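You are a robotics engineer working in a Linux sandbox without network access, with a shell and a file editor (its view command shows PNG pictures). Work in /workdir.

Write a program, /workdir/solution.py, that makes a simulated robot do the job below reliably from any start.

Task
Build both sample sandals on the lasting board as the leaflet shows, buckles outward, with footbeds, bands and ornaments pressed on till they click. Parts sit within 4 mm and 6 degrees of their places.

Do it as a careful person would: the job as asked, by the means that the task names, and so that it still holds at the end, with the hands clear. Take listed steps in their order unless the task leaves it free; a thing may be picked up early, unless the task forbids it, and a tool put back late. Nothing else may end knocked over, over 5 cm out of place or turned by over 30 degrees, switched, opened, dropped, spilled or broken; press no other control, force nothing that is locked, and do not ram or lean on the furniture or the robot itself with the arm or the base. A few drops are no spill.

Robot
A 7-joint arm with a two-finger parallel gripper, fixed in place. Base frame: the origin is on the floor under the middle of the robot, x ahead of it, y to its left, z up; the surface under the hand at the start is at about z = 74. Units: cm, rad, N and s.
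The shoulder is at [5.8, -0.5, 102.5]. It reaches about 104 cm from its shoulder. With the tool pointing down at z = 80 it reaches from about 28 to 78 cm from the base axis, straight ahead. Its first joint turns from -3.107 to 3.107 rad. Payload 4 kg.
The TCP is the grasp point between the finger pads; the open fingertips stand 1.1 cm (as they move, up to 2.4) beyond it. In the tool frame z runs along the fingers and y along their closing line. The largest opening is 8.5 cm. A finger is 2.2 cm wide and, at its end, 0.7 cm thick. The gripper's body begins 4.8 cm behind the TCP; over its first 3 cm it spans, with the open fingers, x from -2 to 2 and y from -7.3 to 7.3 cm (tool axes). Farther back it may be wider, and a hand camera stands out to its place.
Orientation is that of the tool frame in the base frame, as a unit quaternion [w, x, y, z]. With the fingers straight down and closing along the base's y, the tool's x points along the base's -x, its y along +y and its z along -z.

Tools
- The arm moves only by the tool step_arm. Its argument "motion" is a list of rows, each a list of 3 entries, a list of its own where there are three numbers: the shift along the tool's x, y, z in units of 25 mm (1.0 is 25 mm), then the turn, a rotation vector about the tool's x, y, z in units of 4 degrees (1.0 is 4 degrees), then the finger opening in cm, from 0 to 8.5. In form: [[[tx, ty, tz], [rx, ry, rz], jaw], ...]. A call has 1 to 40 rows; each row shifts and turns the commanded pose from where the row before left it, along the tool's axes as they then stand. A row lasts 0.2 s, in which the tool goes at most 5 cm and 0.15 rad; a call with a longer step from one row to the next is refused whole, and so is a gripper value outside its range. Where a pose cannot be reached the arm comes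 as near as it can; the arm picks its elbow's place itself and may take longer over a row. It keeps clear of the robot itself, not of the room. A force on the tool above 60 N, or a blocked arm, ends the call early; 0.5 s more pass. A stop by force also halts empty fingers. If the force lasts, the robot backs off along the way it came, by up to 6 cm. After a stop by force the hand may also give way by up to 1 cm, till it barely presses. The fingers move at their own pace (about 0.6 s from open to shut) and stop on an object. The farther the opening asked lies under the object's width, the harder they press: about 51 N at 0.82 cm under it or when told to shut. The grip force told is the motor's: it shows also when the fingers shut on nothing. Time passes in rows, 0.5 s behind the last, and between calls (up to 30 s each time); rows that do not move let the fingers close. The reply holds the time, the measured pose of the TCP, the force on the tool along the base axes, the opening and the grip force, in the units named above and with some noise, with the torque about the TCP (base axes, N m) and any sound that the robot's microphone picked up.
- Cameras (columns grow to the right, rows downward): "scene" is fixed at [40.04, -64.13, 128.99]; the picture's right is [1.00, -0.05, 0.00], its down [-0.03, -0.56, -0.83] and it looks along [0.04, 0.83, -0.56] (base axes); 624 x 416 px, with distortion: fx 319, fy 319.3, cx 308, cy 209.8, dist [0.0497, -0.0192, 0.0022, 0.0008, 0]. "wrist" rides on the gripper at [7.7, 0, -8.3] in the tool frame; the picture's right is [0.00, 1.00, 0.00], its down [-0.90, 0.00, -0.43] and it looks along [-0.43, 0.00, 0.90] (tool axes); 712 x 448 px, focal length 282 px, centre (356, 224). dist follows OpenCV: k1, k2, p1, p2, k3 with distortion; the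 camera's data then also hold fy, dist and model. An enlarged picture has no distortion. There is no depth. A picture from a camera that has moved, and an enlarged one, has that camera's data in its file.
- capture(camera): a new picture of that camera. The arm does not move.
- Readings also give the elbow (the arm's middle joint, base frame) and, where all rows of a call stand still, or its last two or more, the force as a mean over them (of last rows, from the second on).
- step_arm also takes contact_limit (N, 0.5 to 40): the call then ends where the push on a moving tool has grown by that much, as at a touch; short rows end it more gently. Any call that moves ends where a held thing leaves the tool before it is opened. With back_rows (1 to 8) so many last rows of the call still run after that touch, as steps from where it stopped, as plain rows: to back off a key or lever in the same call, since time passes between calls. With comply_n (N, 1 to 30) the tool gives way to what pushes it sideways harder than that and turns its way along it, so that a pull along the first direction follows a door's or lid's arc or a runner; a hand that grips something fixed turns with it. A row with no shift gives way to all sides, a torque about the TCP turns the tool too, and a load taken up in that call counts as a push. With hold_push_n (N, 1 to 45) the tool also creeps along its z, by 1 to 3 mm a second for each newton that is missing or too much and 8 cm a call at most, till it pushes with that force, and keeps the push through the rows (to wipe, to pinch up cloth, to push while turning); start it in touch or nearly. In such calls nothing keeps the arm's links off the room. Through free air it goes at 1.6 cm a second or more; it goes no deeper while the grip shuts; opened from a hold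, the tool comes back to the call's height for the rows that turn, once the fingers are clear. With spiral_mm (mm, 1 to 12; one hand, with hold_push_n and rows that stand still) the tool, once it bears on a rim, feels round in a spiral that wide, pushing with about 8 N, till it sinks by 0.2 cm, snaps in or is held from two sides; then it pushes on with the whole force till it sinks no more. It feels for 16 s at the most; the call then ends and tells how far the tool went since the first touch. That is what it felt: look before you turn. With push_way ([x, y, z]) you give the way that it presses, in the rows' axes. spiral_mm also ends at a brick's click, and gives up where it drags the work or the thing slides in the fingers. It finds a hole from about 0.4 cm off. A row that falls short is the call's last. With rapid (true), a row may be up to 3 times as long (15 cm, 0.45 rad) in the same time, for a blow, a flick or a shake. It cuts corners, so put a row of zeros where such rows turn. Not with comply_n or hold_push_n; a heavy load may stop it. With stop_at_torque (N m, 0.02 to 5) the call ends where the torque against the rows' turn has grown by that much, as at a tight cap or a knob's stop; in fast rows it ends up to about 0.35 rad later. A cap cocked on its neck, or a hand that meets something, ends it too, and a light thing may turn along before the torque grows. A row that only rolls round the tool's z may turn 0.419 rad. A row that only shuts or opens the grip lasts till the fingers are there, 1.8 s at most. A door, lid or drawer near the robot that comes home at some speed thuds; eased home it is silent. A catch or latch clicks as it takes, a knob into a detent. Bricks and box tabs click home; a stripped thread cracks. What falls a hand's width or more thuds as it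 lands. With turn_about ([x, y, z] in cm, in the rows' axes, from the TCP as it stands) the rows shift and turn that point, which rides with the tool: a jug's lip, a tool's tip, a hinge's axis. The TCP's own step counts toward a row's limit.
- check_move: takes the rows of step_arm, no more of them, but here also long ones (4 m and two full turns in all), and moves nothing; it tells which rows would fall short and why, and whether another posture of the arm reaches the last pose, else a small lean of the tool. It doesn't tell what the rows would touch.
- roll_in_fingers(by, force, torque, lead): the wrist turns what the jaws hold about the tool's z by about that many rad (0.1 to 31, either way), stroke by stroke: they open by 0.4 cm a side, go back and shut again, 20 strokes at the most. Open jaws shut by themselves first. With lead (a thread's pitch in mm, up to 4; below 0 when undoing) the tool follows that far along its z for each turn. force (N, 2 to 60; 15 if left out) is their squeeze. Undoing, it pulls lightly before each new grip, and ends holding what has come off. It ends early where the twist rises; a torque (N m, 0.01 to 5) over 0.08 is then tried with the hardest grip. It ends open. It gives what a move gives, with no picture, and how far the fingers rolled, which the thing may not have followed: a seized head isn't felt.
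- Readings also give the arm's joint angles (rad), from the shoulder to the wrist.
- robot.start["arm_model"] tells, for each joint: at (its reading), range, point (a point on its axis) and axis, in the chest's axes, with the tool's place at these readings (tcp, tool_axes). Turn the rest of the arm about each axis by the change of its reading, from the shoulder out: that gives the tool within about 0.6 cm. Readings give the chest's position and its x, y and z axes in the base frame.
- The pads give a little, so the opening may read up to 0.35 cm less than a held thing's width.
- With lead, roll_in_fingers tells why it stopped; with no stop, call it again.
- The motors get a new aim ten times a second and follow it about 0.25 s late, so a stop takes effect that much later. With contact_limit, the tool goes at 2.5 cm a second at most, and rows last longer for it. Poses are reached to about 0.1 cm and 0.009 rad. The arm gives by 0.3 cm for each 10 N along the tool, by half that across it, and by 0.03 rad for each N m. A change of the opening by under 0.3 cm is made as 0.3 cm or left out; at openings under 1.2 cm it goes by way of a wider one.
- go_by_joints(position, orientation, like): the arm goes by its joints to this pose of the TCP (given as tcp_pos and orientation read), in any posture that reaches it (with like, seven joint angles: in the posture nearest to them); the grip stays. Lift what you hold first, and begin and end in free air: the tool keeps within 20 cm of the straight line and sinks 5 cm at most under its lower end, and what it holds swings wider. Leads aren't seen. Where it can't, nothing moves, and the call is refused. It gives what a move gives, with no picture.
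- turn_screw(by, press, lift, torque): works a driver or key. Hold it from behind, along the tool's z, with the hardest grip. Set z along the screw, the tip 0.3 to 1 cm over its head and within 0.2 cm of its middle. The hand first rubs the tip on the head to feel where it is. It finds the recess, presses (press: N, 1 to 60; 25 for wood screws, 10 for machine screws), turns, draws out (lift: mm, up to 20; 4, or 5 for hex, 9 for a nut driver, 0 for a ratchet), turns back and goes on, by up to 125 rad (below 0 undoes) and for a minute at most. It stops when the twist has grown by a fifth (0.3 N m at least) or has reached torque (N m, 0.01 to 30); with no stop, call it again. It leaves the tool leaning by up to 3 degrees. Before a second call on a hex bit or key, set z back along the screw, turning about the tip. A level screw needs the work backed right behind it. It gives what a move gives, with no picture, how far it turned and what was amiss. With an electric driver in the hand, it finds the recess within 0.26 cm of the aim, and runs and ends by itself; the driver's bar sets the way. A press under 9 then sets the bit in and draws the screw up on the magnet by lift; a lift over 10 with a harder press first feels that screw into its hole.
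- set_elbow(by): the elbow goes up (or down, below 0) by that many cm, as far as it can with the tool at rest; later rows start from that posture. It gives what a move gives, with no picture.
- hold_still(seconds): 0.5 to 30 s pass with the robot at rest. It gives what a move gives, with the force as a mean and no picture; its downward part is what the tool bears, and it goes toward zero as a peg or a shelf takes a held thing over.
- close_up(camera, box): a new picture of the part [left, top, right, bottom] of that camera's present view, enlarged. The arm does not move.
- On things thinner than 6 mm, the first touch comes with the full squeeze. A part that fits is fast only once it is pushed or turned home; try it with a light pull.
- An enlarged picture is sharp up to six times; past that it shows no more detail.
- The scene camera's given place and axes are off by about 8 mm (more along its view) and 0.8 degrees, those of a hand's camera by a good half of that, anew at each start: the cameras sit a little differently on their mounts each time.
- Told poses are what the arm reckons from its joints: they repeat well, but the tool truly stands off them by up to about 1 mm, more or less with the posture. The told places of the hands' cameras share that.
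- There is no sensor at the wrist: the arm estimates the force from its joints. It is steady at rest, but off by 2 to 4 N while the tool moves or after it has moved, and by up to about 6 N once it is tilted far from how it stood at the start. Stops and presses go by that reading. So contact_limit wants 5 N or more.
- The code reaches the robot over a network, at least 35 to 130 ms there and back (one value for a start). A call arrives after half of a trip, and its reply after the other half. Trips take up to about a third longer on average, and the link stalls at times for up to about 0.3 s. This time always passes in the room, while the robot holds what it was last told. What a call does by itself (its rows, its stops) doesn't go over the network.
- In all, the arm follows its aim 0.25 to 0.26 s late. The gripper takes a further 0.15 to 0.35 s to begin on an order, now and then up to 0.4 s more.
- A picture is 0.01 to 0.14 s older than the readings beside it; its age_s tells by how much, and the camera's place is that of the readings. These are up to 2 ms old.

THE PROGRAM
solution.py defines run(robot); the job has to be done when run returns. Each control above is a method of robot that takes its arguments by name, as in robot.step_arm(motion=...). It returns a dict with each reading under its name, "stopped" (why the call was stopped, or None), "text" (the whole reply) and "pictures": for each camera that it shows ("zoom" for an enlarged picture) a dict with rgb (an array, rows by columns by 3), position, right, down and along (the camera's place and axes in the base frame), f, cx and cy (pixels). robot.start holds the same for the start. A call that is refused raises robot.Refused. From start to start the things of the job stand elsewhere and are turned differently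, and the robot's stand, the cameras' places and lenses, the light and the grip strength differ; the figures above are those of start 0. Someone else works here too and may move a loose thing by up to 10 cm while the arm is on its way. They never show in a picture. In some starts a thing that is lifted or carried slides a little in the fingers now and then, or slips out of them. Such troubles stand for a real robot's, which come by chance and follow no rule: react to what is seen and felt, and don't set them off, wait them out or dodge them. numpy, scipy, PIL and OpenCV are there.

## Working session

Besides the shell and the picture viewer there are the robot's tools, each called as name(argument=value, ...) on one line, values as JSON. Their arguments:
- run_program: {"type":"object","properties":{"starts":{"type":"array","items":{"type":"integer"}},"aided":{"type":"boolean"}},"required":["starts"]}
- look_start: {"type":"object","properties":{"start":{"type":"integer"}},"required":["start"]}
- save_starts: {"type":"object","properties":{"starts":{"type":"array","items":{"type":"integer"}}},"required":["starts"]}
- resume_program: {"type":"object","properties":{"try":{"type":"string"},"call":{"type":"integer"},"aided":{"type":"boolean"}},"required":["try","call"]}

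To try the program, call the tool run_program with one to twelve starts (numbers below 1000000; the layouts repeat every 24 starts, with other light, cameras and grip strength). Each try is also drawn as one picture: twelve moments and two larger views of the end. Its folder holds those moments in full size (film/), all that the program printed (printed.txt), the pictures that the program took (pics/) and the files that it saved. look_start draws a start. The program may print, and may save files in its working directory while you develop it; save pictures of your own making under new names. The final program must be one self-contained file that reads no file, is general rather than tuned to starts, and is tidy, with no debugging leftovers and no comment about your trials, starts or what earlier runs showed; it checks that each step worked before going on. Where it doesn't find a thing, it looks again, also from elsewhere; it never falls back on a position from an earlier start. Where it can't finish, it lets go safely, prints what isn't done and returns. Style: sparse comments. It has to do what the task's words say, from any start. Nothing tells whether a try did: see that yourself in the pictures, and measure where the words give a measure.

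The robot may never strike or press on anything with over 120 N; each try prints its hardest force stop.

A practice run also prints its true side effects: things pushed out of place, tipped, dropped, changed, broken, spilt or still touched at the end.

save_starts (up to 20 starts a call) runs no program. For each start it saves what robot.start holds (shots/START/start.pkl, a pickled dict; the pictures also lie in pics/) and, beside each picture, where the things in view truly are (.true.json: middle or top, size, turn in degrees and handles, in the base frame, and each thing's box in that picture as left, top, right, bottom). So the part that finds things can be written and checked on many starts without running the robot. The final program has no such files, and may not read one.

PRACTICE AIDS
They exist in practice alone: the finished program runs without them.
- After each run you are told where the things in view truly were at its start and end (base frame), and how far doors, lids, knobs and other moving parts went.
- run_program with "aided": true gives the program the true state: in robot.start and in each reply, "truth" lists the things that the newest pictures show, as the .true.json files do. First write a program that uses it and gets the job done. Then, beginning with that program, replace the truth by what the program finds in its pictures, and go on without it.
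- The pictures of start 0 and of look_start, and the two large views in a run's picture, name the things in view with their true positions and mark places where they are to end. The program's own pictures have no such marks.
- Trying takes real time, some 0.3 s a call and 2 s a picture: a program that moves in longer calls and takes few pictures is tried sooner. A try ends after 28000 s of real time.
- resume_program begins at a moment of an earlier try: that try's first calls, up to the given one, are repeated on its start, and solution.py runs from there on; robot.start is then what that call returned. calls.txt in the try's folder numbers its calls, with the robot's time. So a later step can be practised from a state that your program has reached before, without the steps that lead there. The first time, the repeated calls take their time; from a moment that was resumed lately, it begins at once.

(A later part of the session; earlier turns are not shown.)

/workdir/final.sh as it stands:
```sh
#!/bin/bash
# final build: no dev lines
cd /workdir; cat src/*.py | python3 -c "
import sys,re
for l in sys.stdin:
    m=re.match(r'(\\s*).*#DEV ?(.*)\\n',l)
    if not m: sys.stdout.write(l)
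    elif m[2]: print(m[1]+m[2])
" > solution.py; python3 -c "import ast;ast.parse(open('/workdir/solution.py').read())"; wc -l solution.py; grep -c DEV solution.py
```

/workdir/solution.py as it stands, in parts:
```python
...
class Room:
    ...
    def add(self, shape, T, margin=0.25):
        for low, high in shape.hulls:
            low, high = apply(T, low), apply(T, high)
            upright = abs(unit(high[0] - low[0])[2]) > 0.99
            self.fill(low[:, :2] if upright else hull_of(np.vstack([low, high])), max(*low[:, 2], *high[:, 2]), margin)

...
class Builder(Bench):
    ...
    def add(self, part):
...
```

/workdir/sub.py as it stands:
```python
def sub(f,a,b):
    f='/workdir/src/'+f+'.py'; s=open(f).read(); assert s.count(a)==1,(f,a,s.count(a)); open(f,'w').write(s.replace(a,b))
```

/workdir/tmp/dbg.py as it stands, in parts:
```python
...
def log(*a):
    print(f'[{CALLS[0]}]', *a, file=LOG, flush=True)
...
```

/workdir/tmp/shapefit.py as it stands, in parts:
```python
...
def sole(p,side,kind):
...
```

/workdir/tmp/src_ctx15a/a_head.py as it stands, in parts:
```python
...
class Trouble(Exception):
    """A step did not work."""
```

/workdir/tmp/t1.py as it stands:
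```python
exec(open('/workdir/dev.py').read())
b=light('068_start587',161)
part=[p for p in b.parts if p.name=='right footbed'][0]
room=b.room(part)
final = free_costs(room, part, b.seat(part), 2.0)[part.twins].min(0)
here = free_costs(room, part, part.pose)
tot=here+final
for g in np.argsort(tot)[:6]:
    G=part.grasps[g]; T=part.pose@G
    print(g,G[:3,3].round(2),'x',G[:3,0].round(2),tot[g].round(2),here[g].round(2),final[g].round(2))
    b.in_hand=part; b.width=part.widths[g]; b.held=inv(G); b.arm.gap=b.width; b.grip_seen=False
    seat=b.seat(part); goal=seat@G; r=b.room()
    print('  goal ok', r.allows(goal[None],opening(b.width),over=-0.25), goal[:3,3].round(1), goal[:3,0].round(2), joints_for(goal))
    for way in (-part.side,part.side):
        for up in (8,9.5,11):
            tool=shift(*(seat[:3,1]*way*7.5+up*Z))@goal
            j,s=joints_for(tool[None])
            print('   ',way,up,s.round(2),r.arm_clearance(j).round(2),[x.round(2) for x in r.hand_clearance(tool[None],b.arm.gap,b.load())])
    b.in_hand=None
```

View /workdir/tmp/a.png

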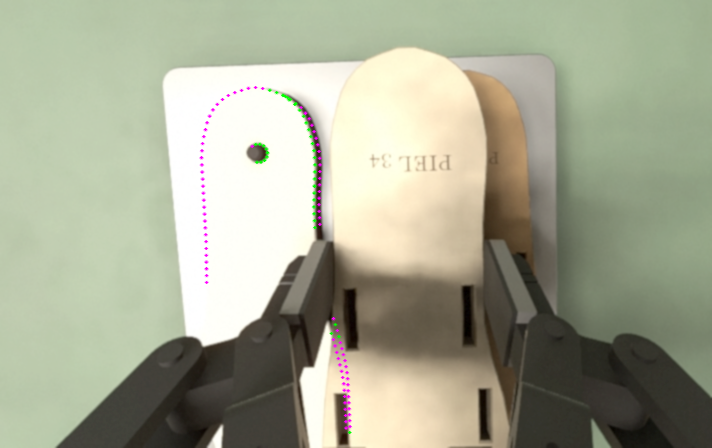

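```bash
cd /workdir; cat > tmp/o2.py <<'EOF'
import glob,re,sys,numpy as np
rows=[]
for d in sorted(glob.glob('runs/0[4-7][0-9]_start*')):
    try: L=open(d+'/log.txt').read().split('\n')
    except: continue
    cur=None; best={}
    for l in L:
        m=re.match(r'\[\d+\] advance (left|right) (\w+)',l)
        if m: cur=m[1]+' '+m[2]
        m=re.match(r'\[(\d+)\] base .*\[(.*)\|.*\] (.*)',l)
        if m: best[m[1],cur]=max(best.get((m[1],cur),(0,)),(float(m[3]),m[2]))
    rows+=[(s,d[5:],*k,t) for k,(s,t) in best.items()]
rows.sort(); print(len(rows),np.percentile([r[0] for r in rows],[1,5,25,50]))
for r in rows[:30]: print(*r)
EOF
python3 tmp/o2.py; cat src/g_eyes.py
```

```text
2015 [0.67 0.77 0.89 0.93]
0.44 071_start606 202 right footbed -0.00 -0.05 0.05 
0.45 071_start606 232 right footbed 0.00 -0.05 0.04 
0.52 056_start506 201 right footbed -0.01 -0.05 0.04 
0.55 055_start386 214 right footbed -0.02 -0.11 0.01 
0.58 056_start508 179 right footbed -0.19 0.12 -0.02 
0.59 062_start546 201 right footbed -0.02 -0.04 0.05 
0.59 068_start579 223 right footbed 0.12 -0.01 -0.01 
0.6 066_start554 236 right footbed -0.04 -0.09 0.01 
0.62 045_start63 183 right footbed 0.00 -0.03 0.01 
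0.63 058_start530 179 right footbed 0.00 -0.05 -0.02 
0.63 071_start601 251 right footbed 0.01 0.02 0.01 
0.64 045_start68 234 right footbed -0.03 0.02 -0.03 
0.64 058_start532 225 right footbed 0.07 0.01 0.03 
0.65 058_start535 167 right footbed 0.02 -0.02 0.00 
0.65 066_start553 164 right footbed -0.01 -0.04 0.00 
0.65 066_start555 214 right footbed -0.03 0.03 -0.01 
0.65 067_start560 210 right footbed -0.01 -0.00 0.02 
0.65 068_start580 194 right footbed -0.02 -0.02 0.01 
0.66 057_start518 200 right footbed 0.00 0.01 0.01 
0.67 057_start520 226 right footbed -0.04 -0.02 -0.03 
0.67 058_start536 200 right footbed -0.02 0.04 0.01 
0.67 062_start548 242 right footbed -0.05 -0.03 0.02 
0.68 062_start542 219 right footbed -0.06 0.04 0.01 
0.68 066_start1112 212 right footbed 0.03 0.02 0.02 
0.68 071_start604 210 right footbed 0.04 0.01 0.00 
0.69 055_start334 186 right footbed 0.00 0.02 0.02 
0.7 041_start56 183 right footbed -0.00 -0.01 -0.01 
0.7 055_start412 175 right footbed -0.04 0.04 0.02 
0.7 056_start508 385 left toe -0.01 0.09 0.03 
0.7 057_start526 217 right footbed 0.01 -0.08 -0.03 


# ---------------------------------------------------------------- taking pictures

EXPOSURES = 12


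def dark_share(picture):
    return (np.max(picture['rgb'], -1) < 14).mean()


class Eyes:
    """The wrist camera: where to look from, and how it really sits on the hand."""

    def __init__(self, arm):
        self.arm, self.correction = arm, np.eye(4)
        self.hard_light = dark_share(arm.robot.start['pictures']['scene']) > 0.12
        self.lens = arm.robot.start['pictures']['wrist']
        self.size = np.array(self.lens['rgb'].shape[1::-1])
        self.mount = inv(arm.tool) @ told_camera(self.lens)

    def pixels(self, points):
        """Where points, given in the tool frame, appear in the whole picture."""
        q = apply(inv(self.mount @ self.correction), points)
        return self.lens['f'] * q[..., :2] / np.maximum(q[..., 2:], 0.1) + [self.lens['cx'], self.lens['cy']]

    def misses(self, points):
        """Which points, given in the tool frame, are out of the picture or behind the hand."""
        pixels = self.pixels(points)
        outside = ((pixels < 10) | (pixels > self.size - 10)).any(-1)
        return outside | behind_hand(self.mount[:3, 3], points, self.arm.gap)

    def look(self, points=None):
        """A picture from here, enlarged on the points if there are any."""
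        zoom = 1
        if points is not None:
            pixels = np.clip(self.pixels(apply(inv(self.arm.tool), points)), 0, self.size)
            low, high = pixels.min(0), pixels.max(0)
            zoom = min(5, *(self.size / (high - low + 1)))
        box = None
        if zoom >= 1.1:
            half = self.size / zoom / 2
            middle = np.clip((low + high) / 2, half, self.size - half)
            box = np.round(np.r_[middle - half, middle + half]).astype(int).tolist()
        pictures = [self.shoot(box)]
        # What lies in deep shadow drowns in the grain of a single picture.
        if self.hard_light and dark_share(pictures[0]) > 0.03:
            pictures += [self.shoot(box) for _ in range(EXPOSURES - 1)]
        # The arm steers by its own reading of the TCP, but the picture tells its axes more finely.
        tool = pose((told_camera(pictures[-1]) @ inv(self.mount))[:3, :3], self.arm.tool[:3, 3])
        return View(pictures, tool, self.mount, self.correction, self.arm.gap)

    def shoot(self, box):
        if box is None:
            return self.arm.robot.capture(camera='wrist')['pictures']['wrist']
        return self.arm.robot.close_up(camera='wrist', box=box)['pictures']['zoom']

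    def viewpoints(self, room, points, distance, yaw=None, avoid=()):
        """Tool poses that show the points from about that distance and, as far as may be, from above; best first."""
        middle, mount = (points.min(0) + points.max(0)) / 2, self.mount
        yaws, pitch, row, far = grid(np.radians(range(0, 360, 15)), np.radians(range(-30, 51, 10)),
                                     (-0.45, -0.25, 0.0), (1, 1.25, 1.6)).T
        R = pointing_down(yaws, pitch)
        rays = (R @ mount[:3, :3] @ unit(np.c_[0 * row, row, 1 + 0 * row])[..., None])[..., 0]
        eyes = middle - distance * far[:, None] * rays
        tools = pose(R, eyes - R @ mount[:3, 3])
        joints, slack = joints_for(tools)
        keep = (slack > 0) & (rays[:, 2] < -0.6)
        tools, joints, rays, eyes, yaws, far = (a[keep] for a in (tools, joints, rays, eyes, yaws, far))
        hidden = self.misses((points - tools[:, None, :3, 3]) @ tools[:, :3, :3])
        for share in (0.1, 0.2, 0.35, 0.5, 0.7):
            hidden |= room.to_leaflet(points + share * (eyes[:, None] - points)) <= 0
        cost = (10 * hidden.mean(1) + 4 * (1 + rays[:, 2]) + 1.5 * (far - 1)
                + 0.15 * np.abs(joints - self.arm.joints).max(1))
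        if yaw is not None:
            cost += 1 - np.cos(yaws - yaw)
        for view in avoid:
            cost += 3 * np.exp(-np.linalg.norm(eyes - view.camera[:3, 3], axis=1) / 6)
        offered = []
        for some in np.array_split(np.argsort(cost), len(cost) // 100 + 1):
            for k in some[room.allows(tools[some], self.arm.gap, over=2.0, beside=2.2)]:
                if len(offered) < 4 and all(np.linalg.norm(eyes[k] - other) > 8 for other in offered):
                    offered.append(eyes[k])
                    yield tools[k]

    def calibrate(self, views, shape, places):
        """Finds the camera's correction from views of one thing on the table; returns that thing's pose."""
        seen = [Edges(view, shape, place, 0.15) for view, place in zip(views, places)]
        found = [e.found(np.zeros(len(e.index)), 1.5) for e in seen]

        def misses(v):
            parts = [(e.moved(planar(*v[6:]), e.view.told @ twist(v[:6])) - target) * np.sqrt(weight) / e.scale
                     for e, (target, weight) in zip(seen, found)]
            return np.concatenate(parts + [0.1 * v[:3], 5 * v[3:6]])

        guess = np.r_[np.zeros(6), places[0][:2, 3], heading(places[0][:, 0])]
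        v = least_squares(misses, guess, loss='soft_l1', f_scale=0.05).x
        self.correction = twist(v[:6])
        for view in views:
            view.camera = view.told @ self.correction
        return planar(*v[6:])
```

```bash
cd /workdir; cat > tmp/ed.py <<'EOF'
from sub import sub
sub('k_work', """        if share < 0.45:
            raise Trouble('its base""", """        # Glare can blot out half the outline of a white sole.
        if share < 0.3:
            raise Trouble('its base""")
EOF
python3 tmp/ed.py; sed -i "s/068_start587',161/071_start605',199/; s/np.argsort(tot)\[:6\]/np.argsort(tot)[:2]/; s/for up in (8,9.5,11):/for back,up in grid((0,5),(8,11)):/; s/way\*7.5+up\*Z/way*7.5+up*Z-back*seat[:3,0]/; s/'   ',way,up/'   ',way,back,up,j.round(2)/" tmp/t1.py; python3 tmp/t1.py
```

```text
21 [2.62 0.16 2.39] x [-0.97  0.03  0.24] 1.55 0.25 1.3
  goal ok [ True] [64.6 18.4 79.8] [-0.97  0.04  0.24] (array([ 0.269,  1.161,  0.   ,  0.714, -0.072,  1.501,  2.849]), np.float64(0.0011455695526310095))
    -1 0 8 [[ 0.16  1.03  0.    0.74 -0.05  1.61  2.95]] [-0.1] [4.41] [array([1.33]), array([12.58])]
    -1 0 11 [[ 0.16  1.02  0.    0.68 -0.05  1.69  2.94]] [-0.09] [4.54] [array([4.33]), array([14.1])]
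    -1 5 8 [[ 0.17  0.89  0.    1.05 -0.05  1.45  2.94]] [-0.09] [5.59] [array([3.21]), array([8.27])]
    -1 5 11 [[ 0.17  0.86  0.    1.   -0.05  1.52  2.94]] [-0.09] [5.82] [array([6.21]), array([9.78])]
    1 0 8 [[ 0.37  1.22  0.    0.32 -0.1   1.83  2.72]] [0.02] [2.35] [array([3.87]), array([12.61])]
    1 0 11 [[ 0.37  1.25  0.    0.16 -0.1   1.96  2.71]] [-0.14] [1.95] [array([6.87]), array([14.12])]
    1 5 8 [[ 0.4   1.01  0.    0.78 -0.1   1.57  2.72]] [0.13] [5.15] [array([4.82]), array([8.3])]
    1 5 11 [[ 0.4   0.99  0.    0.73 -0.1   1.65  2.71]] [0.14] [5.38] [array([7.82]), array([9.81])]
119 [7.4  0.01 2.19] x [-1.    0.03  0.  ] 2.9 1.47 1.42
  goal ok [ True] [69.4 18.3 79.6] [-1.    0.03  0.  ] (array([0.281, 1.073, 0.   , 0.89 , 0.001, 1.179, 2.828]), np.float64(0.022289271440182556))
    -1 0 8 [[0.17 0.94 0.   0.9  0.   1.29 2.94]] [-0.09] [5.11] [array([-0.98]), array([11.76])]
    -1 0 11 [[0.17 0.92 0.   0.85 0.   1.37 2.94]] [-0.09] [5.3] [array([2.02]), array([13.28])]
    -1 5 8 [[0.18 0.82 0.   1.17 0.   1.15 2.93]] [-0.08] [6.25] [array([1.88]), array([7.45])]
    -1 5 11 [[0.18 0.79 0.   1.13 0.   1.23 2.93]] [-0.08] [6.52] [array([4.88]), array([8.96])]
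    1 0 8 [[0.39 1.09 0.   0.6  0.   1.46 2.72]] [0.13] [4.18] [array([1.54]), array([11.79])]
    1 0 11 [[0.39 1.08 0.   0.52 0.   1.54 2.72]] [0.13] [4.3] [array([4.54]), array([13.3])]
    1 5 8 [[0.42 0.93 0.   0.93 0.   1.28 2.69]] [0.16] [5.91] [array([2.49]), array([7.48])]
    1 5 11 [[0.42 0.91 0.   0.88 0.   1.35 2.69]] [0.16] [6.09] [array([5.49]), array([8.99])]
```

```bash
cd /workdir; cat > tmp/ed.py <<'EOF'
from sub import sub
sub('j_plan', """np.where(slack > 0, 4 *""", """np.where(slack > 0.025, 4 *""")
EOF
python3 tmp/ed.py; ./final.sh; awk 'length>120' solution.py; python3 -m pyflakes solution.py 2>&1 | head; python3 - <<'EOF'
import ast,re
s=open('/workdir/solution.py').read()
t=ast.parse(s)
names=set()
for n in ast.walk(t):
    if isinstance(n,(ast.FunctionDef,ast.ClassDef)): names.add(n.name)
    elif isinstance(n,ast.Name) and isinstance(n.ctx,ast.Store): names.add(n.id)
    elif isinstance(n,ast.Attribute) and isinstance(n.ctx,ast.Store): names.add(n.attr)
    elif isinstance(n,ast.alias): names.add(n.asname or n.name)
    elif isinstance(n,ast.arg): names.add(n.arg)
print([n for n in names if len(re.findall(r'\b'+n+r'\b',s))<2])
EOF
grep -n "#" solution.py | grep -v "# ----"; head -30 solution.py; grep -n "open(\|pickle\|truth\|log(" solution.py
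```

```text
2378 solution.py
0
python3.13: No module named pyflakes
[]
368:# Board and soles: x towards the heel, y towards the right sandal. Bands: x along the sole, z from the feet up.
384:# Place on the right footbed (x, y), half width, height and breadth.
509:            # The soft outsole droops and turns when it is held far from its middle.
539:    # A flower is held by one petal on each side, or by two.
543:        # When it stands on its edge, the fingers have to keep short of the far side.
618:GIVE = np.array([0.02, 0.02, 0.06])  # cm for each N
958:        # What lies in deep shadow drowns in the grain of a single picture.
961:        # The arm steers by its own reading of the TCP, but the picture tells its axes more finely.
1017:# Colours are (lightness, greenness, blueness) on a log scale, less those of the table.
1026:PALE = 0.4  # lighter things may be overexposed and show no colour
1092:        self.readings += [self.colours, self.colours * (1, 0.75, 0.7)]  # dim colours come out deeper
1221:    # A glint can wash out the top, but not the rim.
1230:    # In hard light a band tints its own shadow.
1306:    # Some of the candidates keep to the ways in which the part rests on a level surface.
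1364:                # Each view sees it a little elsewhere.
1368:                # The soles have one outline; only their pegs, holes and slots tell them apart.
1548:        # So far they may have been partly hidden, and so be taken the wrong way round.
1781:    # A part that slips out of the fingers may skid some way, so it is kept from the table's edge.
2205:        # Glare can blot out half the outline of a white sole.
2209:            # Seen at a slant, the outline tells only roughly where along the sole the slots lie.
2247:            # The snap can draw the sandal up to the hand, out of its recess.
2250:            # It may only have given way in the fingers.
"""Builds the two sample sandals on the lasting board. Units: cm, rad, N."""
import contextlib
import copy
import functools
import itertools

import cv2
import numpy as np
from scipy.ndimage import binary_fill_holes
from scipy.optimize import least_squares
from scipy.sparse.csgraph import dijkstra
from scipy.spatial import KDTree
from scipy.spatial.transform import Rotation

X, Y, Z = np.eye(3)
TABLE = 74.0


def turn(axis, angle):
    vectors = np.multiply.outer(angle, axis)
    return Rotation.from_rotvec(vectors.reshape(-1, 3)).as_matrix().reshape(np.shape(angle) + (3, 3))


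def pose(R=np.eye(3), p=(0, 0, 0)):
    T = np.zeros(np.broadcast_shapes(np.shape(R)[:-2], np.shape(p)[:-1]) + (4, 4))
    T[..., :3, :3], T[..., :3, 3], T[..., 3, 3] = R, p, 1
    return T


def shift(x=0.0, y=0.0, z=0.0):
1034:    log = np.log(rgb + 6 * grain ** 0.7)
```

```bash
cd /workdir; cp solution.py tmp/final_ctx15a.py; cp -r src tmp/src_ctx15b
```

```text
(no output)
```

run_program(starts=[1200,1201,1202,1203,1204,1205,1206,1207,1208,1209,1210,1211])

```text
start 1200: the program ran to its end; ended at 995 s after 531 calls; force stops 0; side effects: none; picture: runs/072_start1200/film.png
truly, at the start (base frame, cm): left outsole middle [63.0, 10.5, 75.1], turned 92.0 degrees; left midsole middle [72.7, 58.9, 74.5], turned 88.0 degrees; right outsole middle [62.1, 45.8, 75.1], turned 93.0 degrees; right midsole middle [70.6, 0.4, 74.5], turned 90.0 degrees; left footbed middle [62.9, -18.4, 74.5], turned -37.0 degrees; toe band middle [47.1, 7.7, 75.0], turned 7.0 degrees; flower ornament middle [46.6, 44.9, 74.5], turned -92.0 degrees; buckle band middle [41.3, 54.1, 75.0], turned -56.0 degrees; instep band middle [36.6, 1.7, 75.1], turned 54.0 degrees; concho ornament middle [46.0, 15.3, 74.5], turned 112.0 degrees; right footbed middle [61.8, 74.9, 74.5], turned 46.0 degrees; toe band middle [43.9, 73.1, 75.0], turned 171.0 degrees; flower ornament middle [45.0, 28.5, 74.5], turned 168.0 degrees; buckle band middle [51.4, -0.9, 75.0], turned -91.0 degrees; instep band middle [46.4, 66.1, 75.1], turned 105.0 degrees; concho ornament middle [50.8, 53.7, 74.5], turned -17.0 degrees
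truly, at the end (base frame, cm): left outsole middle [62.1, 22.7, 76.7], turned 90.0 degrees; left midsole middle [62.1, 22.7, 76.9], turned 90.0 degrees; right outsole middle [62.1, 33.4, 76.7], turned 90.0 degrees; right midsole middle [62.1, 33.4, 76.9], turned 90.0 degrees; left footbed middle [62.1, 22.7, 78.0], turned 90.0 degrees; toe band middle [55.5, 22.9, 79.8], turned 90.0 degrees; flower ornament middle [55.5, 22.9, 81.8], turned -135.0 degrees; buckle band middle [59.4, 22.6, 80.1], turned 90.0 degrees; instep band middle [63.3, 22.5, 80.8], turned 90.0 degrees; concho ornament middle [63.3, 22.5, 83.8], turned 71.0 degrees; right footbed middle [62.1, 33.4, 78.0], turned 90.0 degrees; toe band middle [55.4, 33.1, 79.8], turned 90.0 degrees; flower ornament middle [55.4, 33.1, 81.8], turned 135.0 degrees; buckle band middle [59.3, 33.5, 80.1], turned 90.0 degrees; instep band middle [63.2, 33.5, 80.8], turned 90.0 degrees; concho ornament middle [63.2, 33.5, 83.8], turned -46.0 degrees
right toe band: it is not where it was
Both sandals are built.

start 1201: the program ran to its end; ended at 993 s after 523 calls; force stops 0; side effects: none; picture: runs/072_start1201/film.png
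truly, at the start (base frame, cm): left outsole middle [68.3, -4.7, 75.1], turned 91.0 degrees; left midsole middle [70.6, 40.9, 74.5], turned -96.0 degrees; right outsole middle [70.0, 30.0, 75.1], turned 92.0 degrees; right midsole middle [66.8, -16.8, 74.5], turned 85.0 degrees; left footbed middle [71.2, -31.2, 74.5], turned 103.0 degrees; toe band middle [53.2, -3.9, 76.0], turned 121.0 degrees; flower ornament middle [39.5, 41.1, 74.5], turned -6.0 degrees; buckle band middle [51.2, 60.5, 75.0], turned -168.0 degrees; instep band middle [69.9, -38.0, 75.2], turned -172.0 degrees; right footbed middle [75.6, 60.5, 74.5], turned 99.0 degrees; toe band middle [51.7, 45.7, 75.0], turned 84.0 degrees; flower ornament middle [50.0, 23.0, 74.5], turned 124.0 degrees; buckle band middle [48.5, -12.9, 75.0], turned -40.0 degrees; instep band middle [39.7, 52.0, 75.1], turned 145.0 degrees; concho ornament middle [53.6, 33.1, 74.5], turned 84.0 degrees; leaflet middle [36.6, 13.0, 87.3], turned 90.0 degrees
truly, at the end (base frame, cm): left outsole middle [67.2, 7.8, 76.7], turned 89.0 degrees; left midsole middle [67.2, 7.8, 76.9], turned 89.0 degrees; right outsole middle [67.1, 18.3, 76.7], turned 90.0 degrees; right midsole middle [67.1, 18.4, 76.9], turned 90.0 degrees; left footbed middle [67.2, 7.8, 78.0], turned 89.0 degrees; toe band middle [60.5, 8.1, 79.8], turned 89.0 degrees; flower ornament middle [60.5, 8.1, 81.8], turned -46.0 degrees; buckle band middle [64.4, 7.7, 80.1], turned 89.0 degrees; instep band middle [68.3, 7.6, 80.8], turned 89.0 degrees; concho ornament middle [68.3, 7.6, 83.8], turned 99.0 degrees; right footbed middle [67.1, 18.3, 78.0], turned 90.0 degrees; toe band middle [60.5, 18.1, 79.8], turned 90.0 degrees; flower ornament middle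 [60.5, 18.1, 81.8], turned 89.0 degrees; buckle band middle [64.3, 18.5, 80.1], turned 90.0 degrees; instep band middle [68.3, 18.5, 80.8], turned 90.0 degrees; concho ornament middle [68.3, 18.5, 83.8], turned 43.0 degrees
left outsole: the fingers missed it
left concho: the arm stopped on its way: the held thing left the tool; the commanded pose is now the measured one
Both sandals are built.

start 1202: the program ran to its end; ended at 915 s after 498 calls; force stops 0; side effects: none; picture: runs/072_start1202/film.png
truly, at the start (base frame, cm): left outsole middle [64.9, 4.9, 75.1], turned 85.0 degrees; left midsole middle [59.8, 53.3, 74.5], turned 82.0 degrees; right outsole middle [65.6, 40.5, 75.1], turned 90.0 degrees; right midsole middle [63.4, -7.0, 74.5], turned 88.0 degrees; left footbed middle [76.8, -23.1, 74.5], turned -119.0 degrees; toe band middle [45.2, 6.0, 76.0], turned 87.0 degrees; flower ornament middle [46.5, 23.7, 74.5], turned 94.0 degrees; buckle band middle [37.9, 61.7, 75.0], turned 141.0 degrees; instep band middle [50.9, -19.8, 75.1], turned -137.0 degrees; concho ornament middle [50.2, 6.6, 74.5], turned 87.0 degrees; right footbed middle [56.1, 67.1, 74.5], turned -105.0 degrees; toe band middle [42.3, 50.5, 75.0], turned -12.0 degrees; buckle band middle [47.7, -9.2, 75.0], turned -74.0 degrees; instep band middle [28.7, 56.1, 75.1], turned 83.0 degrees; concho ornament middle [48.0, 39.7, 74.5], turned 18.0 degrees; leaflet middle [32.0, 22.8, 87.3], turned 91.0 degrees
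truly, at the end (base frame, cm): left outsole middle [62.1, 17.7, 76.7], turned 91.0 degrees; left midsole middle [62.1, 17.7, 76.9], turned 90.0 degrees; right outsole middle [62.0, 28.2, 76.7], turned 90.0 degrees; right midsole middle [62.0, 28.3, 76.9], turned 90.0 degrees; left footbed middle [62.1, 17.7, 78.0], turned 91.0 degrees; toe band middle [55.5, 17.9, 79.8], turned 90.0 degrees; flower ornament middle [55.5, 17.9, 81.8], turned 90.0 degrees; buckle band middle [59.4, 17.6, 80.1], turned 90.0 degrees; instep band middle [63.3, 17.6, 80.8], turned 91.0 degrees; concho ornament middle [63.3, 17.6, 83.8], turned 133.0 degrees; right footbed middle [62.0, 28.2, 78.0], turned 90.0 degrees; toe band middle [55.3, 28.0, 79.8], turned 91.0 degrees; flower ornament middle [55.3, 28.0, 81.8], turned 0.0 degrees; buckle band middle [59.2, 28.4, 80.1], turned 90.0 degrees; instep band middle [63.2, 28.4, 80.8], turned 90.0 degrees; concho ornament middle [63.2, 28.4, 83.8], turned -7.0 degrees
Both sandals are built.

start 1203: the program ran to its end; ended at 986 s after 530 calls; force stops 0; side effects: none; picture: runs/072_start1203/film.png
truly, at the start (base frame, cm): left outsole middle [9.2, -60.5, 75.1], turned 2.0 degrees; left midsole middle [59.2, -60.8, 74.5], turned -16.0 degrees; right outsole middle [44.8, -59.2, 75.1], turned -1.0 degrees; right midsole middle [-0.5, -57.5, 74.5], turned -2.0 degrees; left footbed middle [-12.6, -67.2, 74.5], turned 16.0 degrees; toe band middle [12.3, -44.7, 76.0], turned -24.0 degrees; flower ornament middle [54.5, -32.8, 74.5], turned 2.0 degrees; buckle band middle [56.6, -42.5, 75.0], turned -51.0 degrees; instep band middle [-17.2, -43.3, 75.1], turned -145.0 degrees; concho ornament middle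 [18.8, -39.7, 74.5], turned 167.0 degrees; right footbed middle [74.2, -56.0, 74.5], turned 179.0 degrees; toe band middle [67.5, -37.4, 75.0], turned -104.0 degrees; flower ornament middle [2.0, -40.5, 74.5], turned 119.0 degrees; buckle band middle [-4.7, -41.4, 75.0], turned 1.0 degrees; instep band middle [76.3, -34.7, 75.1], turned -83.0 degrees; concho ornament middle [48.6, -39.5, 74.5], turned -33.0 degrees
truly, at the end (base frame, cm): left outsole middle [22.7, -57.2, 76.7], turned 0.0 degrees; left midsole middle [22.7, -57.2, 76.9], turned 0.0 degrees; right outsole middle [33.2, -57.1, 76.7], turned 0.0 degrees; right midsole middle [33.2, -57.0, 76.9], turned 0.0 degrees; left footbed middle [22.7, -57.2, 78.0], turned 0.0 degrees; toe band middle [22.9, -50.5, 79.8], turned 0.0 degrees; flower ornament middle [22.9, -50.5, 81.8], turned -90.0 degrees; buckle band middle [22.6, -54.4, 80.1], turned 0.0 degrees; instep band middle [22.6, -58.4, 80.8], turned 0.0 degrees; concho ornament middle [22.6, -58.4, 83.8], turned 127.0 degrees; right footbed middle [33.2, -57.1, 78.0], turned 0.0 degrees; toe band middle [33.0, -50.4, 79.8], turned 0.0 degrees; flower ornament middle [33.0, -50.4, 81.8], turned 0.0 degrees; buckle band middle [33.4, -54.3, 80.1], turned 0.0 degrees; instep band middle [33.4, -58.3, 80.8], turned 0.0 degrees; concho ornament middle [33.4, -58.3, 83.8], turned -33.0 degrees
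right outsole: it is not where it was
right outsole: it cannot be put on as it is held
Both sandals are built.

start 1204: the program ran to its end; ended at 1269 s after 672 calls; force stops 0; side effects: none; picture: runs/072_start1204/film.png
truly, at the start (base frame, cm): left outsole middle [67.7, 4.6, 75.1], turned 87.0 degrees; left midsole middle [70.2, 52.0, 74.5], turned 93.0 degrees; right outsole middle [69.4, 40.7, 75.1], turned 87.0 degrees; right midsole middle [70.3, -5.4, 74.5], turned 89.0 degrees; left footbed middle [68.4, -22.5, 74.5], turned 5.0 degrees; toe band middle [51.5, 7.9, 75.0], turned -32.0 degrees; flower ornament middle [50.3, 24.9, 74.5], turned -167.0 degrees; buckle band middle [37.2, 54.5, 75.0], turned -176.0 degrees; instep band middle [53.1, -11.7, 75.1], turned -24.0 degrees; concho ornament middle [54.5, 36.7, 74.5], turned -125.0 degrees; right footbed middle [74.4, 64.4, 74.5], turned 86.0 degrees; toe band middle [49.2, 52.9, 75.0], turned 139.0 degrees; flower ornament middle [51.8, 0.6, 74.5], turned 177.0 degrees; buckle band middle [57.1, -22.9, 75.0], turned 28.0 degrees; instep band middle [44.7, 62.7, 75.1], turned 64.0 degrees; concho ornament middle [49.5, 41.4, 74.5], turned 108.0 degrees
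truly, at the end (base frame, cm): left outsole middle [67.2, 17.7, 76.7], turned 90.0 degrees; left midsole middle [67.2, 17.7, 76.9], turned 90.0 degrees; right outsole middle [67.0, 28.4, 76.7], turned 90.0 degrees; right midsole middle [67.0, 28.4, 76.9], turned 90.0 degrees; left footbed middle [67.2, 17.7, 78.0], turned 91.0 degrees; toe band middle [60.5, 17.9, 79.8], turned 90.0 degrees; flower ornament middle [60.5, 17.9, 81.8], turned -180.0 degrees; buckle band middle [64.4, 17.5, 80.1], turned 91.0 degrees; instep band middle [68.3, 17.6, 80.8], turned 91.0 degrees; concho ornament middle [68.3, 17.6, 83.8], turned -139.0 degrees; right footbed middle [67.0, 28.4, 78.0], turned 90.0 degrees; toe band middle [60.4, 28.2, 79.8], turned -91.0 degrees; flower ornament middle [60.4, 28.2, 81.8], turned 134.0 degrees; buckle band middle [64.2, 28.5, 80.1], turned 90.0 degrees; instep band middle [68.2, 28.5, 80.8], turned 90.0 degrees; concho ornament middle [68.2, 28.5, 83.8], turned 107.0 degrees
right instep band: the arm stopped in row 5: the held thing left the tool; the commanded pose is now the measured one
right toe band: the arm stopped on its way: the held thing left the tool; the commanded pose is now the measured one
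right toe band: the arm stopped on its way: the held thing left the tool; the commanded pose is now the measured one
Both sandals are built.

start 1205: the program ran to its end; ended at 1227 s after 650 calls; force stops 0; side effects: none; picture: runs/072_start1205/film.png
truly, at the start (base frame, cm): left outsole middle [64.8, -4.5, 75.1], turned 82.0 degrees; left midsole middle [63.5, 41.5, 74.5], turned 90.0 degrees; right outsole middle [66.0, 31.8, 75.1], turned 89.0 degrees; right midsole middle [62.9, -16.1, 74.5], turned -90.0 degrees; left footbed middle [65.7, -30.1, 74.5], turned 95.0 degrees; toe band middle [46.3, -13.3, 75.0], turned 104.0 degrees; flower ornament middle [48.1, -1.9, 74.5], turned 136.0 degrees; buckle band middle [54.7, 53.4, 75.0], turned -21.0 degrees; instep band middle [47.5, -30.4, 75.1], turned -108.0 degrees; concho ornament middle [48.0, -20.5, 74.5], turned -28.0 degrees; right footbed middle [71.2, 56.0, 74.5], turned -120.0 degrees; toe band middle [46.6, 39.7, 75.0], turned -118.0 degrees; flower ornament middle [45.2, 7.1, 74.5], turned -138.0 degrees; buckle band middle [34.8, -14.2, 75.0], turned -153.0 degrees; instep band middle [28.0, 51.2, 75.1], turned -64.0 degrees; concho ornament middle [45.7, 30.6, 74.5], turned -9.0 degrees
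truly, at the end (base frame, cm): left outsole middle [62.0, 7.7, 76.7], turned 90.0 degrees; left midsole middle [62.1, 7.7, 76.9], turned 90.0 degrees; right outsole middle [61.9, 18.3, 76.7], turned 90.0 degrees; right midsole middle [61.9, 18.4, 76.9], turned 90.0 degrees; left footbed middle [62.0, 7.7, 78.0], turned 91.0 degrees; toe band middle [55.4, 7.8, 79.8], turned -90.0 degrees; flower ornament middle [55.4, 7.8, 81.8], turned 136.0 degrees; buckle band middle [59.3, 7.5, 80.1], turned 90.0 degrees; instep band middle [63.2, 7.6, 80.8], turned 90.0 degrees; concho ornament middle [63.2, 7.6, 83.8], turned 32.0 degrees; right footbed middle [61.9, 18.3, 78.0], turned 90.0 degrees; toe band middle [55.3, 18.1, 79.8], turned 90.0 degrees; flower ornament middle [55.3, 18.1, 81.8], turned -180.0 degrees; buckle band middle [59.2, 18.5, 80.1], turned 90.0 degrees; instep band middle [63.1, 18.5, 80.8], turned 90.0 degrees; concho ornament middle [63.1, 18.5, 83.8], turned -5.0 degrees
left outsole: it has slid in the fingers
left outsole: it has slid in the fingers
left outsole: it has slid in the fingers
left outsole: it is not where it was
left outsole: it has slid in the fingers
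Both sandals are built.

start 1206: the program ran to its end; ended at 1014 s after 559 calls; force stops 0; side effects: none; picture: runs/072_start1206/film.png
truly, at the start (base frame, cm): left outsole middle [67.8, 1.4, 75.1], turned 92.0 degrees; left midsole middle [67.5, 46.5, 74.5], turned 89.0 degrees; right outsole middle [69.8, 36.4, 75.1], turned 91.0 degrees; right midsole middle [70.0, -10.1, 74.5], turned 88.0 degrees; left footbed middle [72.5, -20.6, 74.5], turned 91.0 degrees; toe band middle [52.1, -5.1, 75.0], turned 74.0 degrees; flower ornament middle [51.2, 48.6, 74.5], turned 73.0 degrees; buckle band middle [47.3, 60.9, 75.0], turned 55.0 degrees; instep band middle [61.3, -34.2, 75.1], turned -94.0 degrees; concho ornament middle [50.2, 26.1, 74.5], turned 56.0 degrees; right footbed middle [67.9, 64.4, 74.5], turned 177.0 degrees; toe band middle [43.3, 50.5, 75.0], turned -54.0 degrees; flower ornament middle [44.1, -7.2, 74.5], turned 155.0 degrees; buckle band middle [52.7, -27.1, 75.0], turned 10.0 degrees; instep band middle [53.0, 36.0, 75.1], turned -146.0 degrees; concho ornament middle [52.2, 53.8, 74.5], turned -102.0 degrees
truly, at the end (base frame, cm): left outsole middle [67.1, 12.7, 76.7], turned 90.0 degrees; left midsole middle [67.2, 12.7, 76.9], turned 90.0 degrees; right outsole middle [67.1, 23.2, 76.7], turned 90.0 degrees; right midsole middle [67.1, 23.2, 76.9], turned 90.0 degrees; left footbed middle [67.1, 12.7, 78.0], turned 90.0 degrees; toe band middle [60.5, 12.9, 79.8], turned -90.0 degrees; flower ornament middle [60.5, 12.9, 81.8], turned 45.0 degrees; buckle band middle [64.3, 12.6, 80.1], turned 90.0 degrees; instep band middle [68.3, 12.6, 80.8], turned -90.0 degrees; concho ornament middle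 [68.3, 12.6, 83.8], turned 61.0 degrees; right footbed middle [67.1, 23.2, 78.0], turned 90.0 degrees; toe band middle [60.5, 22.9, 79.8], turned 90.0 degrees; flower ornament middle [60.5, 22.9, 81.8], turned -180.0 degrees; buckle band middle [64.4, 23.3, 80.1], turned 90.0 degrees; instep band middle [68.3, 23.3, 80.8], turned 90.0 degrees; concho ornament middle [68.3, 23.3, 83.8], turned -157.0 degrees
left footbed: the arm stopped on its way: the held thing left the tool; the commanded pose is now the measured one
left instep band: the arm stopped in row 5: the held thing left the tool; the commanded pose is now the measured one
right buckle band: the arm stopped on its way: the held thing left the tool; the commanded pose is now the measured one
Both sandals are built.

start 1207: the program ran to its end; ended at 955 s after 510 calls; force stops 0; side effects: none; picture: runs/072_start1207/film.png
truly, at the start (base frame, cm): left outsole middle [73.4, 1.5, 75.1], turned 92.0 degrees; left midsole middle [66.6, 48.7, 74.5], turned 91.0 degrees; right outsole middle [68.0, 35.5, 75.1], turned 88.0 degrees; right midsole middle [72.0, -9.5, 74.5], turned 84.0 degrees; left footbed middle [62.4, -19.8, 74.5], turned 88.0 degrees; toe band middle [52.4, 0.5, 76.0], turned 98.0 degrees; flower ornament middle [49.7, 22.3, 74.5], turned 73.0 degrees; buckle band middle [49.9, 46.2, 75.0], turned -82.0 degrees; instep band middle [55.5, -32.7, 75.1], turned 143.0 degrees; concho ornament middle [49.8, 16.6, 74.5], turned 160.0 degrees; right footbed middle [67.8, 58.2, 74.5], turned 90.0 degrees; toe band middle [53.0, 35.2, 75.0], turned 63.0 degrees; flower ornament middle [53.7, -10.1, 74.5], turned 123.0 degrees; buckle band middle [72.2, -30.3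, 75.0], turned 79.0 degrees; instep band middle [63.9, 70.3, 75.1], turned 95.0 degrees; concho ornament middle [49.8, 27.0, 74.5], turned 90.0 degrees
truly, at the end (base frame, cm): left outsole middle [67.1, 12.7, 76.7], turned 90.0 degrees; left midsole middle [67.1, 12.7, 76.9], turned 90.0 degrees; right outsole middle [67.1, 23.2, 76.7], turned 89.0 degrees; right midsole middle [67.2, 23.2, 76.9], turned 90.0 degrees; left footbed middle [67.1, 12.7, 78.0], turned 90.0 degrees; toe band middle [60.5, 13.0, 79.8], turned 90.0 degrees; flower ornament middle [60.5, 13.0, 81.8], turned 45.0 degrees; buckle band middle [64.4, 12.6, 80.1], turned 90.0 degrees; instep band middle [68.3, 12.6, 80.8], turned 90.0 degrees; concho ornament middle [68.3, 12.6, 83.8], turned 115.0 degrees; right footbed middle [67.1, 23.2, 78.0], turned 90.0 degrees; toe band middle [60.5, 23.0, 79.8], turned 90.0 degrees; flower ornament middle [60.5, 23.0, 81.8], turned 89.0 degrees; buckle band middle [64.3, 23.4, 80.1], turned 89.0 degrees; instep band middle [68.3, 23.4, 80.8], turned 89.0 degrees; concho ornament middle [68.3, 23.4, 83.8], turned 48.0 degrees
left outsole: the fingers missed it
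Both sandals are built.

start 1208: the program ran to its end; ended at 1124 s after 593 calls; force stops 0; side effects: none; picture: runs/072_start1208/film.png
truly, at the start (base frame, cm): left outsole middle [69.3, 4.9, 75.1], turned 88.0 degrees; left midsole middle [68.4, 50.0, 74.5], turned 92.0 degrees; right outsole middle [67.5, 40.1, 75.1], turned 92.0 degrees; right midsole middle [65.8, -5.7, 74.5], turned 93.0 degrees; left footbed middle [67.8, -15.7, 74.5], turned 90.0 degrees; toe band middle [52.1, 6.4, 75.0], turned 147.0 degrees; flower ornament middle [49.5, 24.1, 74.5], turned 9.0 degrees; buckle band middle [41.9, 60.0, 75.0], turned 6.0 degrees; instep band middle [68.6, -30.3, 75.1], turned 52.0 degrees; concho ornament middle [50.3, 14.0, 74.5], turned 77.0 degrees; right footbed middle [63.8, 63.4, 74.5], turned 85.0 degrees; toe band middle [46.6, 48.8, 75.0], turned 178.0 degrees; flower ornament middle [51.3, 30.4, 74.5], turned 89.0 degrees; buckle band middle [43.3, -4.2, 75.0], turned -135.0 degrees; instep band middle [35.1, 49.1, 75.1], turned -84.0 degrees; concho ornament middle [52.9, 46.9, 74.5], turned -62.0 degrees
truly, at the end (base frame, cm): left outsole middle [67.1, 17.8, 76.7], turned 90.0 degrees; left midsole middle [67.0, 17.7, 76.9], turned 89.0 degrees; right outsole middle [67.1, 28.3, 76.7], turned 90.0 degrees; right midsole middle [67.1, 28.4, 76.9], turned 90.0 degrees; left footbed middle [67.1, 17.8, 78.0], turned 90.0 degrees; toe band middle [60.4, 18.0, 79.8], turned -90.0 degrees; flower ornament middle [60.4, 18.0, 81.8], turned 16.0 degrees; buckle band middle [64.3, 17.6, 80.1], turned 90.0 degrees; instep band middle [68.2, 17.6, 80.8], turned 90.0 degrees; concho ornament middle [68.2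, 17.6, 83.8], turned 32.0 degrees; right footbed middle [67.1, 28.3, 78.0], turned 90.0 degrees; toe band middle [60.5, 28.1, 79.8], turned 90.0 degrees; flower ornament middle [60.5, 28.1, 81.8], turned 90.0 degrees; buckle band middle [64.4, 28.5, 80.1], turned 90.0 degrees; instep band middle [68.3, 28.5, 80.8], turned 90.0 degrees; concho ornament middle [68.3, 28.5, 83.8], turned -81.0 degrees
left instep band: the arm stopped on its way: the held thing left the tool; the commanded pose is now the measured one
left toe band: the fingers came down on something
right concho: the arm stopped in row 4: the held thing left the tool; the commanded pose is now the measured one
The left flower went on, but was not seen to sit right at the end.
Both sandals are built.

start 1209: the program ran to its end; ended at 1262 s after 654 calls; force stops 0; side effects: none; picture: runs/072_start1209/film.png
truly, at the start (base frame, cm): left outsole middle [72.1, -5.2, 75.1], turned 92.0 degrees; left midsole middle [63.7, 41.6, 74.5], turned 94.0 degrees; right outsole middle [73.1, 30.9, 75.1], turned 93.0 degrees; right midsole middle [69.1, -15.8, 74.5], turned 86.0 degrees; left footbed middle [61.1, -39.5, 74.5], turned -97.0 degrees; toe band middle [53.8, -4.4, 75.0], turned -67.0 degrees; flower ornament middle [56.1, 28.9, 74.5], turned 77.0 degrees; buckle band middle [40.6, 46.9, 75.0], turned -95.0 degrees; instep band middle [73.5, -25.9, 75.1], turned -12.0 degrees; concho ornament middle [51.2, 2.4, 74.5], turned -94.0 degrees; right footbed middle [73.8, 60.8, 74.5], turned 30.0 degrees; toe band middle [48.3, 49.3, 75.0], turned -88.0 degrees; flower ornament middle [50.2, 18.9, 74.5], turned 112.0 degrees; buckle band middle [50.9, -13.8, 75.0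], turned -174.0 degrees; instep band middle [50.4, 57.3, 75.1], turned 1.0 degrees; concho ornament middle [51.1, 33.3, 74.5], turned -172.0 degrees
truly, at the end (base frame, cm): left outsole middle [67.1, 7.7, 76.7], turned 90.0 degrees; left midsole middle [67.1, 7.7, 76.9], turned 90.0 degrees; right outsole middle [67.1, 18.3, 76.7], turned 89.0 degrees; right midsole middle [67.1, 18.3, 76.9], turned 89.0 degrees; left footbed middle [67.1, 7.7, 78.0], turned 90.0 degrees; toe band middle [60.5, 7.9, 79.8], turned 91.0 degrees; flower ornament middle [60.5, 7.9, 81.8], turned 45.0 degrees; buckle band middle [64.4, 7.5, 80.1], turned 90.0 degrees; instep band middle [68.3, 7.5, 80.8], turned 90.0 degrees; concho ornament middle [68.3, 7.5, 83.8], turned -49.0 degrees; right footbed middle [67.1, 18.3, 78.0], turned 89.0 degrees; toe band middle [60.5, 18.2, 79.8], turned 89.0 degrees; flower ornament middle [60.5, 18.2, 81.8], turned 88.0 degrees; buckle band middle [64.3, 18.5, 80.1], turned 89.0 degrees; instep band middle [68.3, 18.4, 80.8], turned 89.0 degrees; concho ornament middle [68.3, 18.4, 83.8], turned -173.0 degrees
right midsole: the arm stopped in row 1: the held thing left the tool; the commanded pose is now the measured one
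right midsole: it has slid in the fingers
right midsole: the arm stopped in row 5: the held thing left the tool; the commanded pose is now the measured one
left footbed: the arm stopped on its way: the held thing left the tool; the commanded pose is now the measured one
left footbed: the arm stopped in row 5: the held thing left the tool; the commanded pose is now the measured one
right buckle band: the arm stopped in row 5: the held thing left the tool; the commanded pose is now the measured one
Both sandals are built.

start 1210: the program ran to its end; ended at 1234 s after 650 calls; force stops 0; side effects: none; picture: runs/072_start1210/film.png
truly, at the start (base frame, cm): left outsole middle [67.5, -0.9, 75.1], turned 91.0 degrees; left midsole middle [70.9, 48.9, 74.5], turned 110.0 degrees; right outsole middle [70.0, 34.8, 75.1], turned 87.0 degrees; right midsole middle [70.4, -14.2, 74.5], turned 89.0 degrees; left footbed middle [77.6, -29.7, 74.5], turned 79.0 degrees; toe band middle [51.4, -4.9, 75.0], turned -15.0 degrees; flower ornament middle [51.0, 13.3, 74.5], turned 99.0 degrees; buckle band middle [44.9, 50.2, 75.0], turned -167.0 degrees; instep band middle [55.8, -24.4, 75.1], turned -101.0 degrees; concho ornament middle [50.6, -13.5, 74.5], turned -180.0 degrees; right footbed middle [58.0, 67.6, 74.5], turned -59.0 degrees; toe band middle [54.2, 36.4, 75.0], turned -79.0 degrees; flower ornament middle [50.3, 1.5, 74.5], turned 73.0 degrees; buckle band middle [42.4, -7.2, 75.0], turned -152.0 degrees; instep band middle [52.9, 46.2, 75.1], turned -172.0 degrees; concho ornament middle [50.2, 25.2, 74.5], turned 89.0 degrees
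truly, at the end (base frame, cm): left outsole middle [67.1, 12.6, 76.7], turned 90.0 degrees; left midsole middle [67.0, 12.7, 76.9], turned 90.0 degrees; right outsole middle [67.2, 23.3, 76.7], turned 90.0 degrees; right midsole middle [67.2, 23.4, 76.9], turned 90.0 degrees; left footbed middle [67.1, 12.6, 78.0], turned 90.0 degrees; toe band middle [60.4, 12.8, 79.8], turned 90.0 degrees; flower ornament middle [60.4, 12.8, 81.8], turned 90.0 degrees; buckle band middle [64.3, 12.5, 80.1], turned 90.0 degrees; instep band middle [68.3, 12.5, 80.8], turned 90.0 degrees; concho ornament middle [68.3, 12.5, 83.8], turned -113.0 degrees; right footbed middle [67.2, 23.3, 78.0], turned 89.0 degrees; toe band middle [60.5, 23.2, 79.8], turned 89.0 degrees; flower ornament middle [60.5, 23.2, 81.8], turned 45.0 degrees; buckle band middle [64.4, 23.5, 80.1], turned 89.0 degrees; instep band middle [68.3, 23.5, 80.8], turned 89.0 degrees; concho ornament middle [68.3, 23.5, 83.8], turned 118.0 degrees
right outsole: it cannot be put on as it is held
right outsole: the fingers missed it
left footbed: the arm stopped in row 5: the held thing left the tool; the commanded pose is now the measured one
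left toe band: the arm stopped in row 5: the held thing left the tool; the commanded pose is now the measured one
left concho: the arm stopped on its way: the held thing left the tool; the commanded pose is now the measured one
Both sandals are built.

start 1211: the program ran to its end; ended at 906 s after 508 calls; force stops 0; side effects: none; picture: runs/072_start1211/film.png
truly, at the start (base frame, cm): left outsole middle [70.3, -0.2, 75.1], turned 92.0 degrees; left midsole middle [66.8, 46.8, 74.5], turned 93.0 degrees; right outsole middle [73.3, 36.9, 75.1], turned 91.0 degrees; right midsole middle [70.3, -10.3, 74.5], turned 89.0 degrees; left footbed middle [70.8, -27.3, 74.5], turned 143.0 degrees; toe band middle [44.3, -9.0, 75.0], turned 75.0 degrees; flower ornament middle [50.1, 29.0, 74.5], turned 92.0 degrees; buckle band middle [53.8, 56.9, 75.0], turned -175.0 degrees; instep band middle [53.6, -25.4, 75.1], turned -152.0 degrees; concho ornament middle [51.2, 9.8, 74.5], turned 172.0 degrees; right footbed middle [71.8, 59.8, 74.5], turned -107.0 degrees; toe band middle [50.5, 35.1, 76.0], turned 105.0 degrees; flower ornament middle [55.0, 3.7, 74.5], turned -33.0 degrees; buckle band middle [52.9, -13.1, 75.0], turned 70.0 degrees; instep band middle [39.5, 52.0, 75.1], turned 175.0 degrees; concho ornament middle [45.7, 47.0, 74.5], turned 21.0 degrees
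truly, at the end (base frame, cm): left outsole middle [67.1, 12.8, 76.7], turned 89.0 degrees; left midsole middle [67.1, 12.8, 76.9], turned 90.0 degrees; right outsole middle [67.1, 23.3, 76.7], turned 90.0 degrees; right midsole middle [67.1, 23.3, 76.9], turned 90.0 degrees; left footbed middle [67.1, 12.8, 78.0], turned 90.0 degrees; toe band middle [60.5, 13.1, 79.8], turned 90.0 degrees; flower ornament middle [60.5, 13.1, 81.8], turned 90.0 degrees; buckle band middle [64.3, 12.7, 80.1], turned 90.0 degrees; instep band middle [68.3, 12.7, 80.8], turned 90.0 degrees; concho ornament middle [68.3, 12.7, 83.8], turned 126.0 degrees; right footbed middle [67.1, 23.3, 78.0], turned 90.0 degrees; toe band middle [60.5, 23.1, 79.8], turned 90.0 degrees; flower ornament middle [60.5, 23.1, 81.8], turned -90.0 degrees; buckle band middle [64.4, 23.5, 80.1], turned 90.0 degrees; instep band middle [68.3, 23.5, 80.8], turned 90.0 degrees; concho ornament middle [68.3, 23.5, 83.8], turned 21.0 degrees
Both sandals are built.
```

```bash
cd /workdir; ls runs/072_start1208 runs/072_start1208/pics | tail -32; cat runs/072_start1208/printed.txt; tail -75 runs/072_start1208/calls.txt | tr '\n' ';'; head -3 runs/072_start1207/calls.txt
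```

```text
578_zoom.json
578_zoom.png
580_zoom.json
580_zoom.png
587_zoom.json
587_zoom.png
597_zoom.json
597_zoom.png
600_zoom.json
600_zoom.png
606_zoom.json
606_zoom.png
609_zoom.json
609_zoom.png
616_zoom.json
616_zoom.png
619_zoom.json
619_zoom.png
625_zoom.json
625_zoom.png
628_zoom.json
628_zoom.png
637_zoom.json
637_zoom.png
640_zoom.json
640_zoom.png
642_zoom.json
642_zoom.png
644_zoom.json
644_zoom.png
646_zoom.json
646_zoom.png
left instep band: the arm stopped on its way: the held thing left the tool; the commanded pose is now the measured one
left toe band: the fingers came down on something
right concho: the arm stopped in row 4: the held thing left the tool; the commanded pose is now the measured one
The left flower went on, but was not seen to sit right at the end.
Both sandals are built.
517 985.9 s go_by_joints;518 986.0 s close_up;519 988.4 s go_by_joints;520 988.6 s close_up;521 999.4 s step_arm;522 1002.1 s go_by_joints;523 1002.3 s close_up;524 1004.4 s go_by_joints;525 1004.5 s close_up;526 1006.2 s go_by_joints;527 1007.1 s step_arm;528 1010.5 s step_arm;529 1012.2 s step_arm;530 1013.8 s step_arm;531 1015.7 s go_by_joints;532 1015.9 s close_up;533 1017.2 s step_arm;534 1019.3 s step_arm;535 1020.3 s step_arm;536 1023.0 s step_arm;537 1024.5 s step_arm;538 1025.4 s step_arm;539 1027.0 s step_arm;540 1028.4 s step_arm;541 1028.6 s close_up;542 1030.1 s step_arm;543 1033.2 s go_by_joints;544 1033.3 s close_up;545 1034.3 s step_arm;546 1037.8 s step_arm;547 1040.1 s step_arm;548 1041.8 s step_arm;549 1043.5 s go_by_joints;550 1043.6 s close_up;551 1044.9 s step_arm;552 1047.0 s step_arm;553 1047.2 s close_up;554 1048.4 s step_arm;555 1050.8 s step_arm;556 1052.2 s step_arm;557 1053.1 s step_arm;558 1054.8 s step_arm;559 1056.2 s step_arm;560 1056.4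 s close_up;561 1057.9 s step_arm;562 1059.6 s go_by_joints;563 1059.8 s close_up;564 1060.8 s step_arm;565 1064.3 s step_arm;566 1066.5 s step_arm;567 1068.1 s step_arm;568 1069.7 s go_by_joints;569 1069.8 s close_up;570 1071.2 s step_arm;571 1073.2 s step_arm;572 1073.4 s close_up;573 1074.6 s step_arm;574 1077.1 s step_arm;575 1078.5 s step_arm;576 1079.8 s step_arm;577 1080.7 s step_arm;578 1082.5 s step_arm;579 1084.0 s step_arm;580 1084.2 s close_up;581 1086.3 s step_arm;582 1088.0 s go_by_joints;583 1088.1 s close_up;584 1097.0 s go_by_joints;585 1097.1 s close_up;586 1108.6 s go_by_joints;587 1108.8 s close_up;588 1120.4 s go_by_joints;589 1120.5 s close_up;590 1123.0 s step_arm;591 1124.4 s step_arm;1 1.7 s step_arm
2 6.0 s go_by_joints
3 10.2 s go_by_joints
```

```bash
cd /workdir; python3 - <<'EOF'
import cv2,glob,numpy as np
fs=sorted(glob.glob('runs/072_start1208/pics/*.png'))[-12:]
print([f[-12:] for f in fs])
ims=[cv2.resize(cv2.imread(f),(534,336)) for f in fs]
for i,f in zip(ims,fs): cv2.putText(i,f[-12:-9],(5,20),0,.7,(0,0,255),2)
cv2.imwrite('tmp/a.png',np.vstack([np.hstack(ims[k:k+3]) for k in range(0,12,3)]))
EOF
```

```text
['600_zoom.png', '606_zoom.png', '609_zoom.png', '616_zoom.png', '619_zoom.png', '625_zoom.png', '628_zoom.png', '637_zoom.png', '640_zoom.png', '642_zoom.png', '644_zoom.png', '646_zoom.png']
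```

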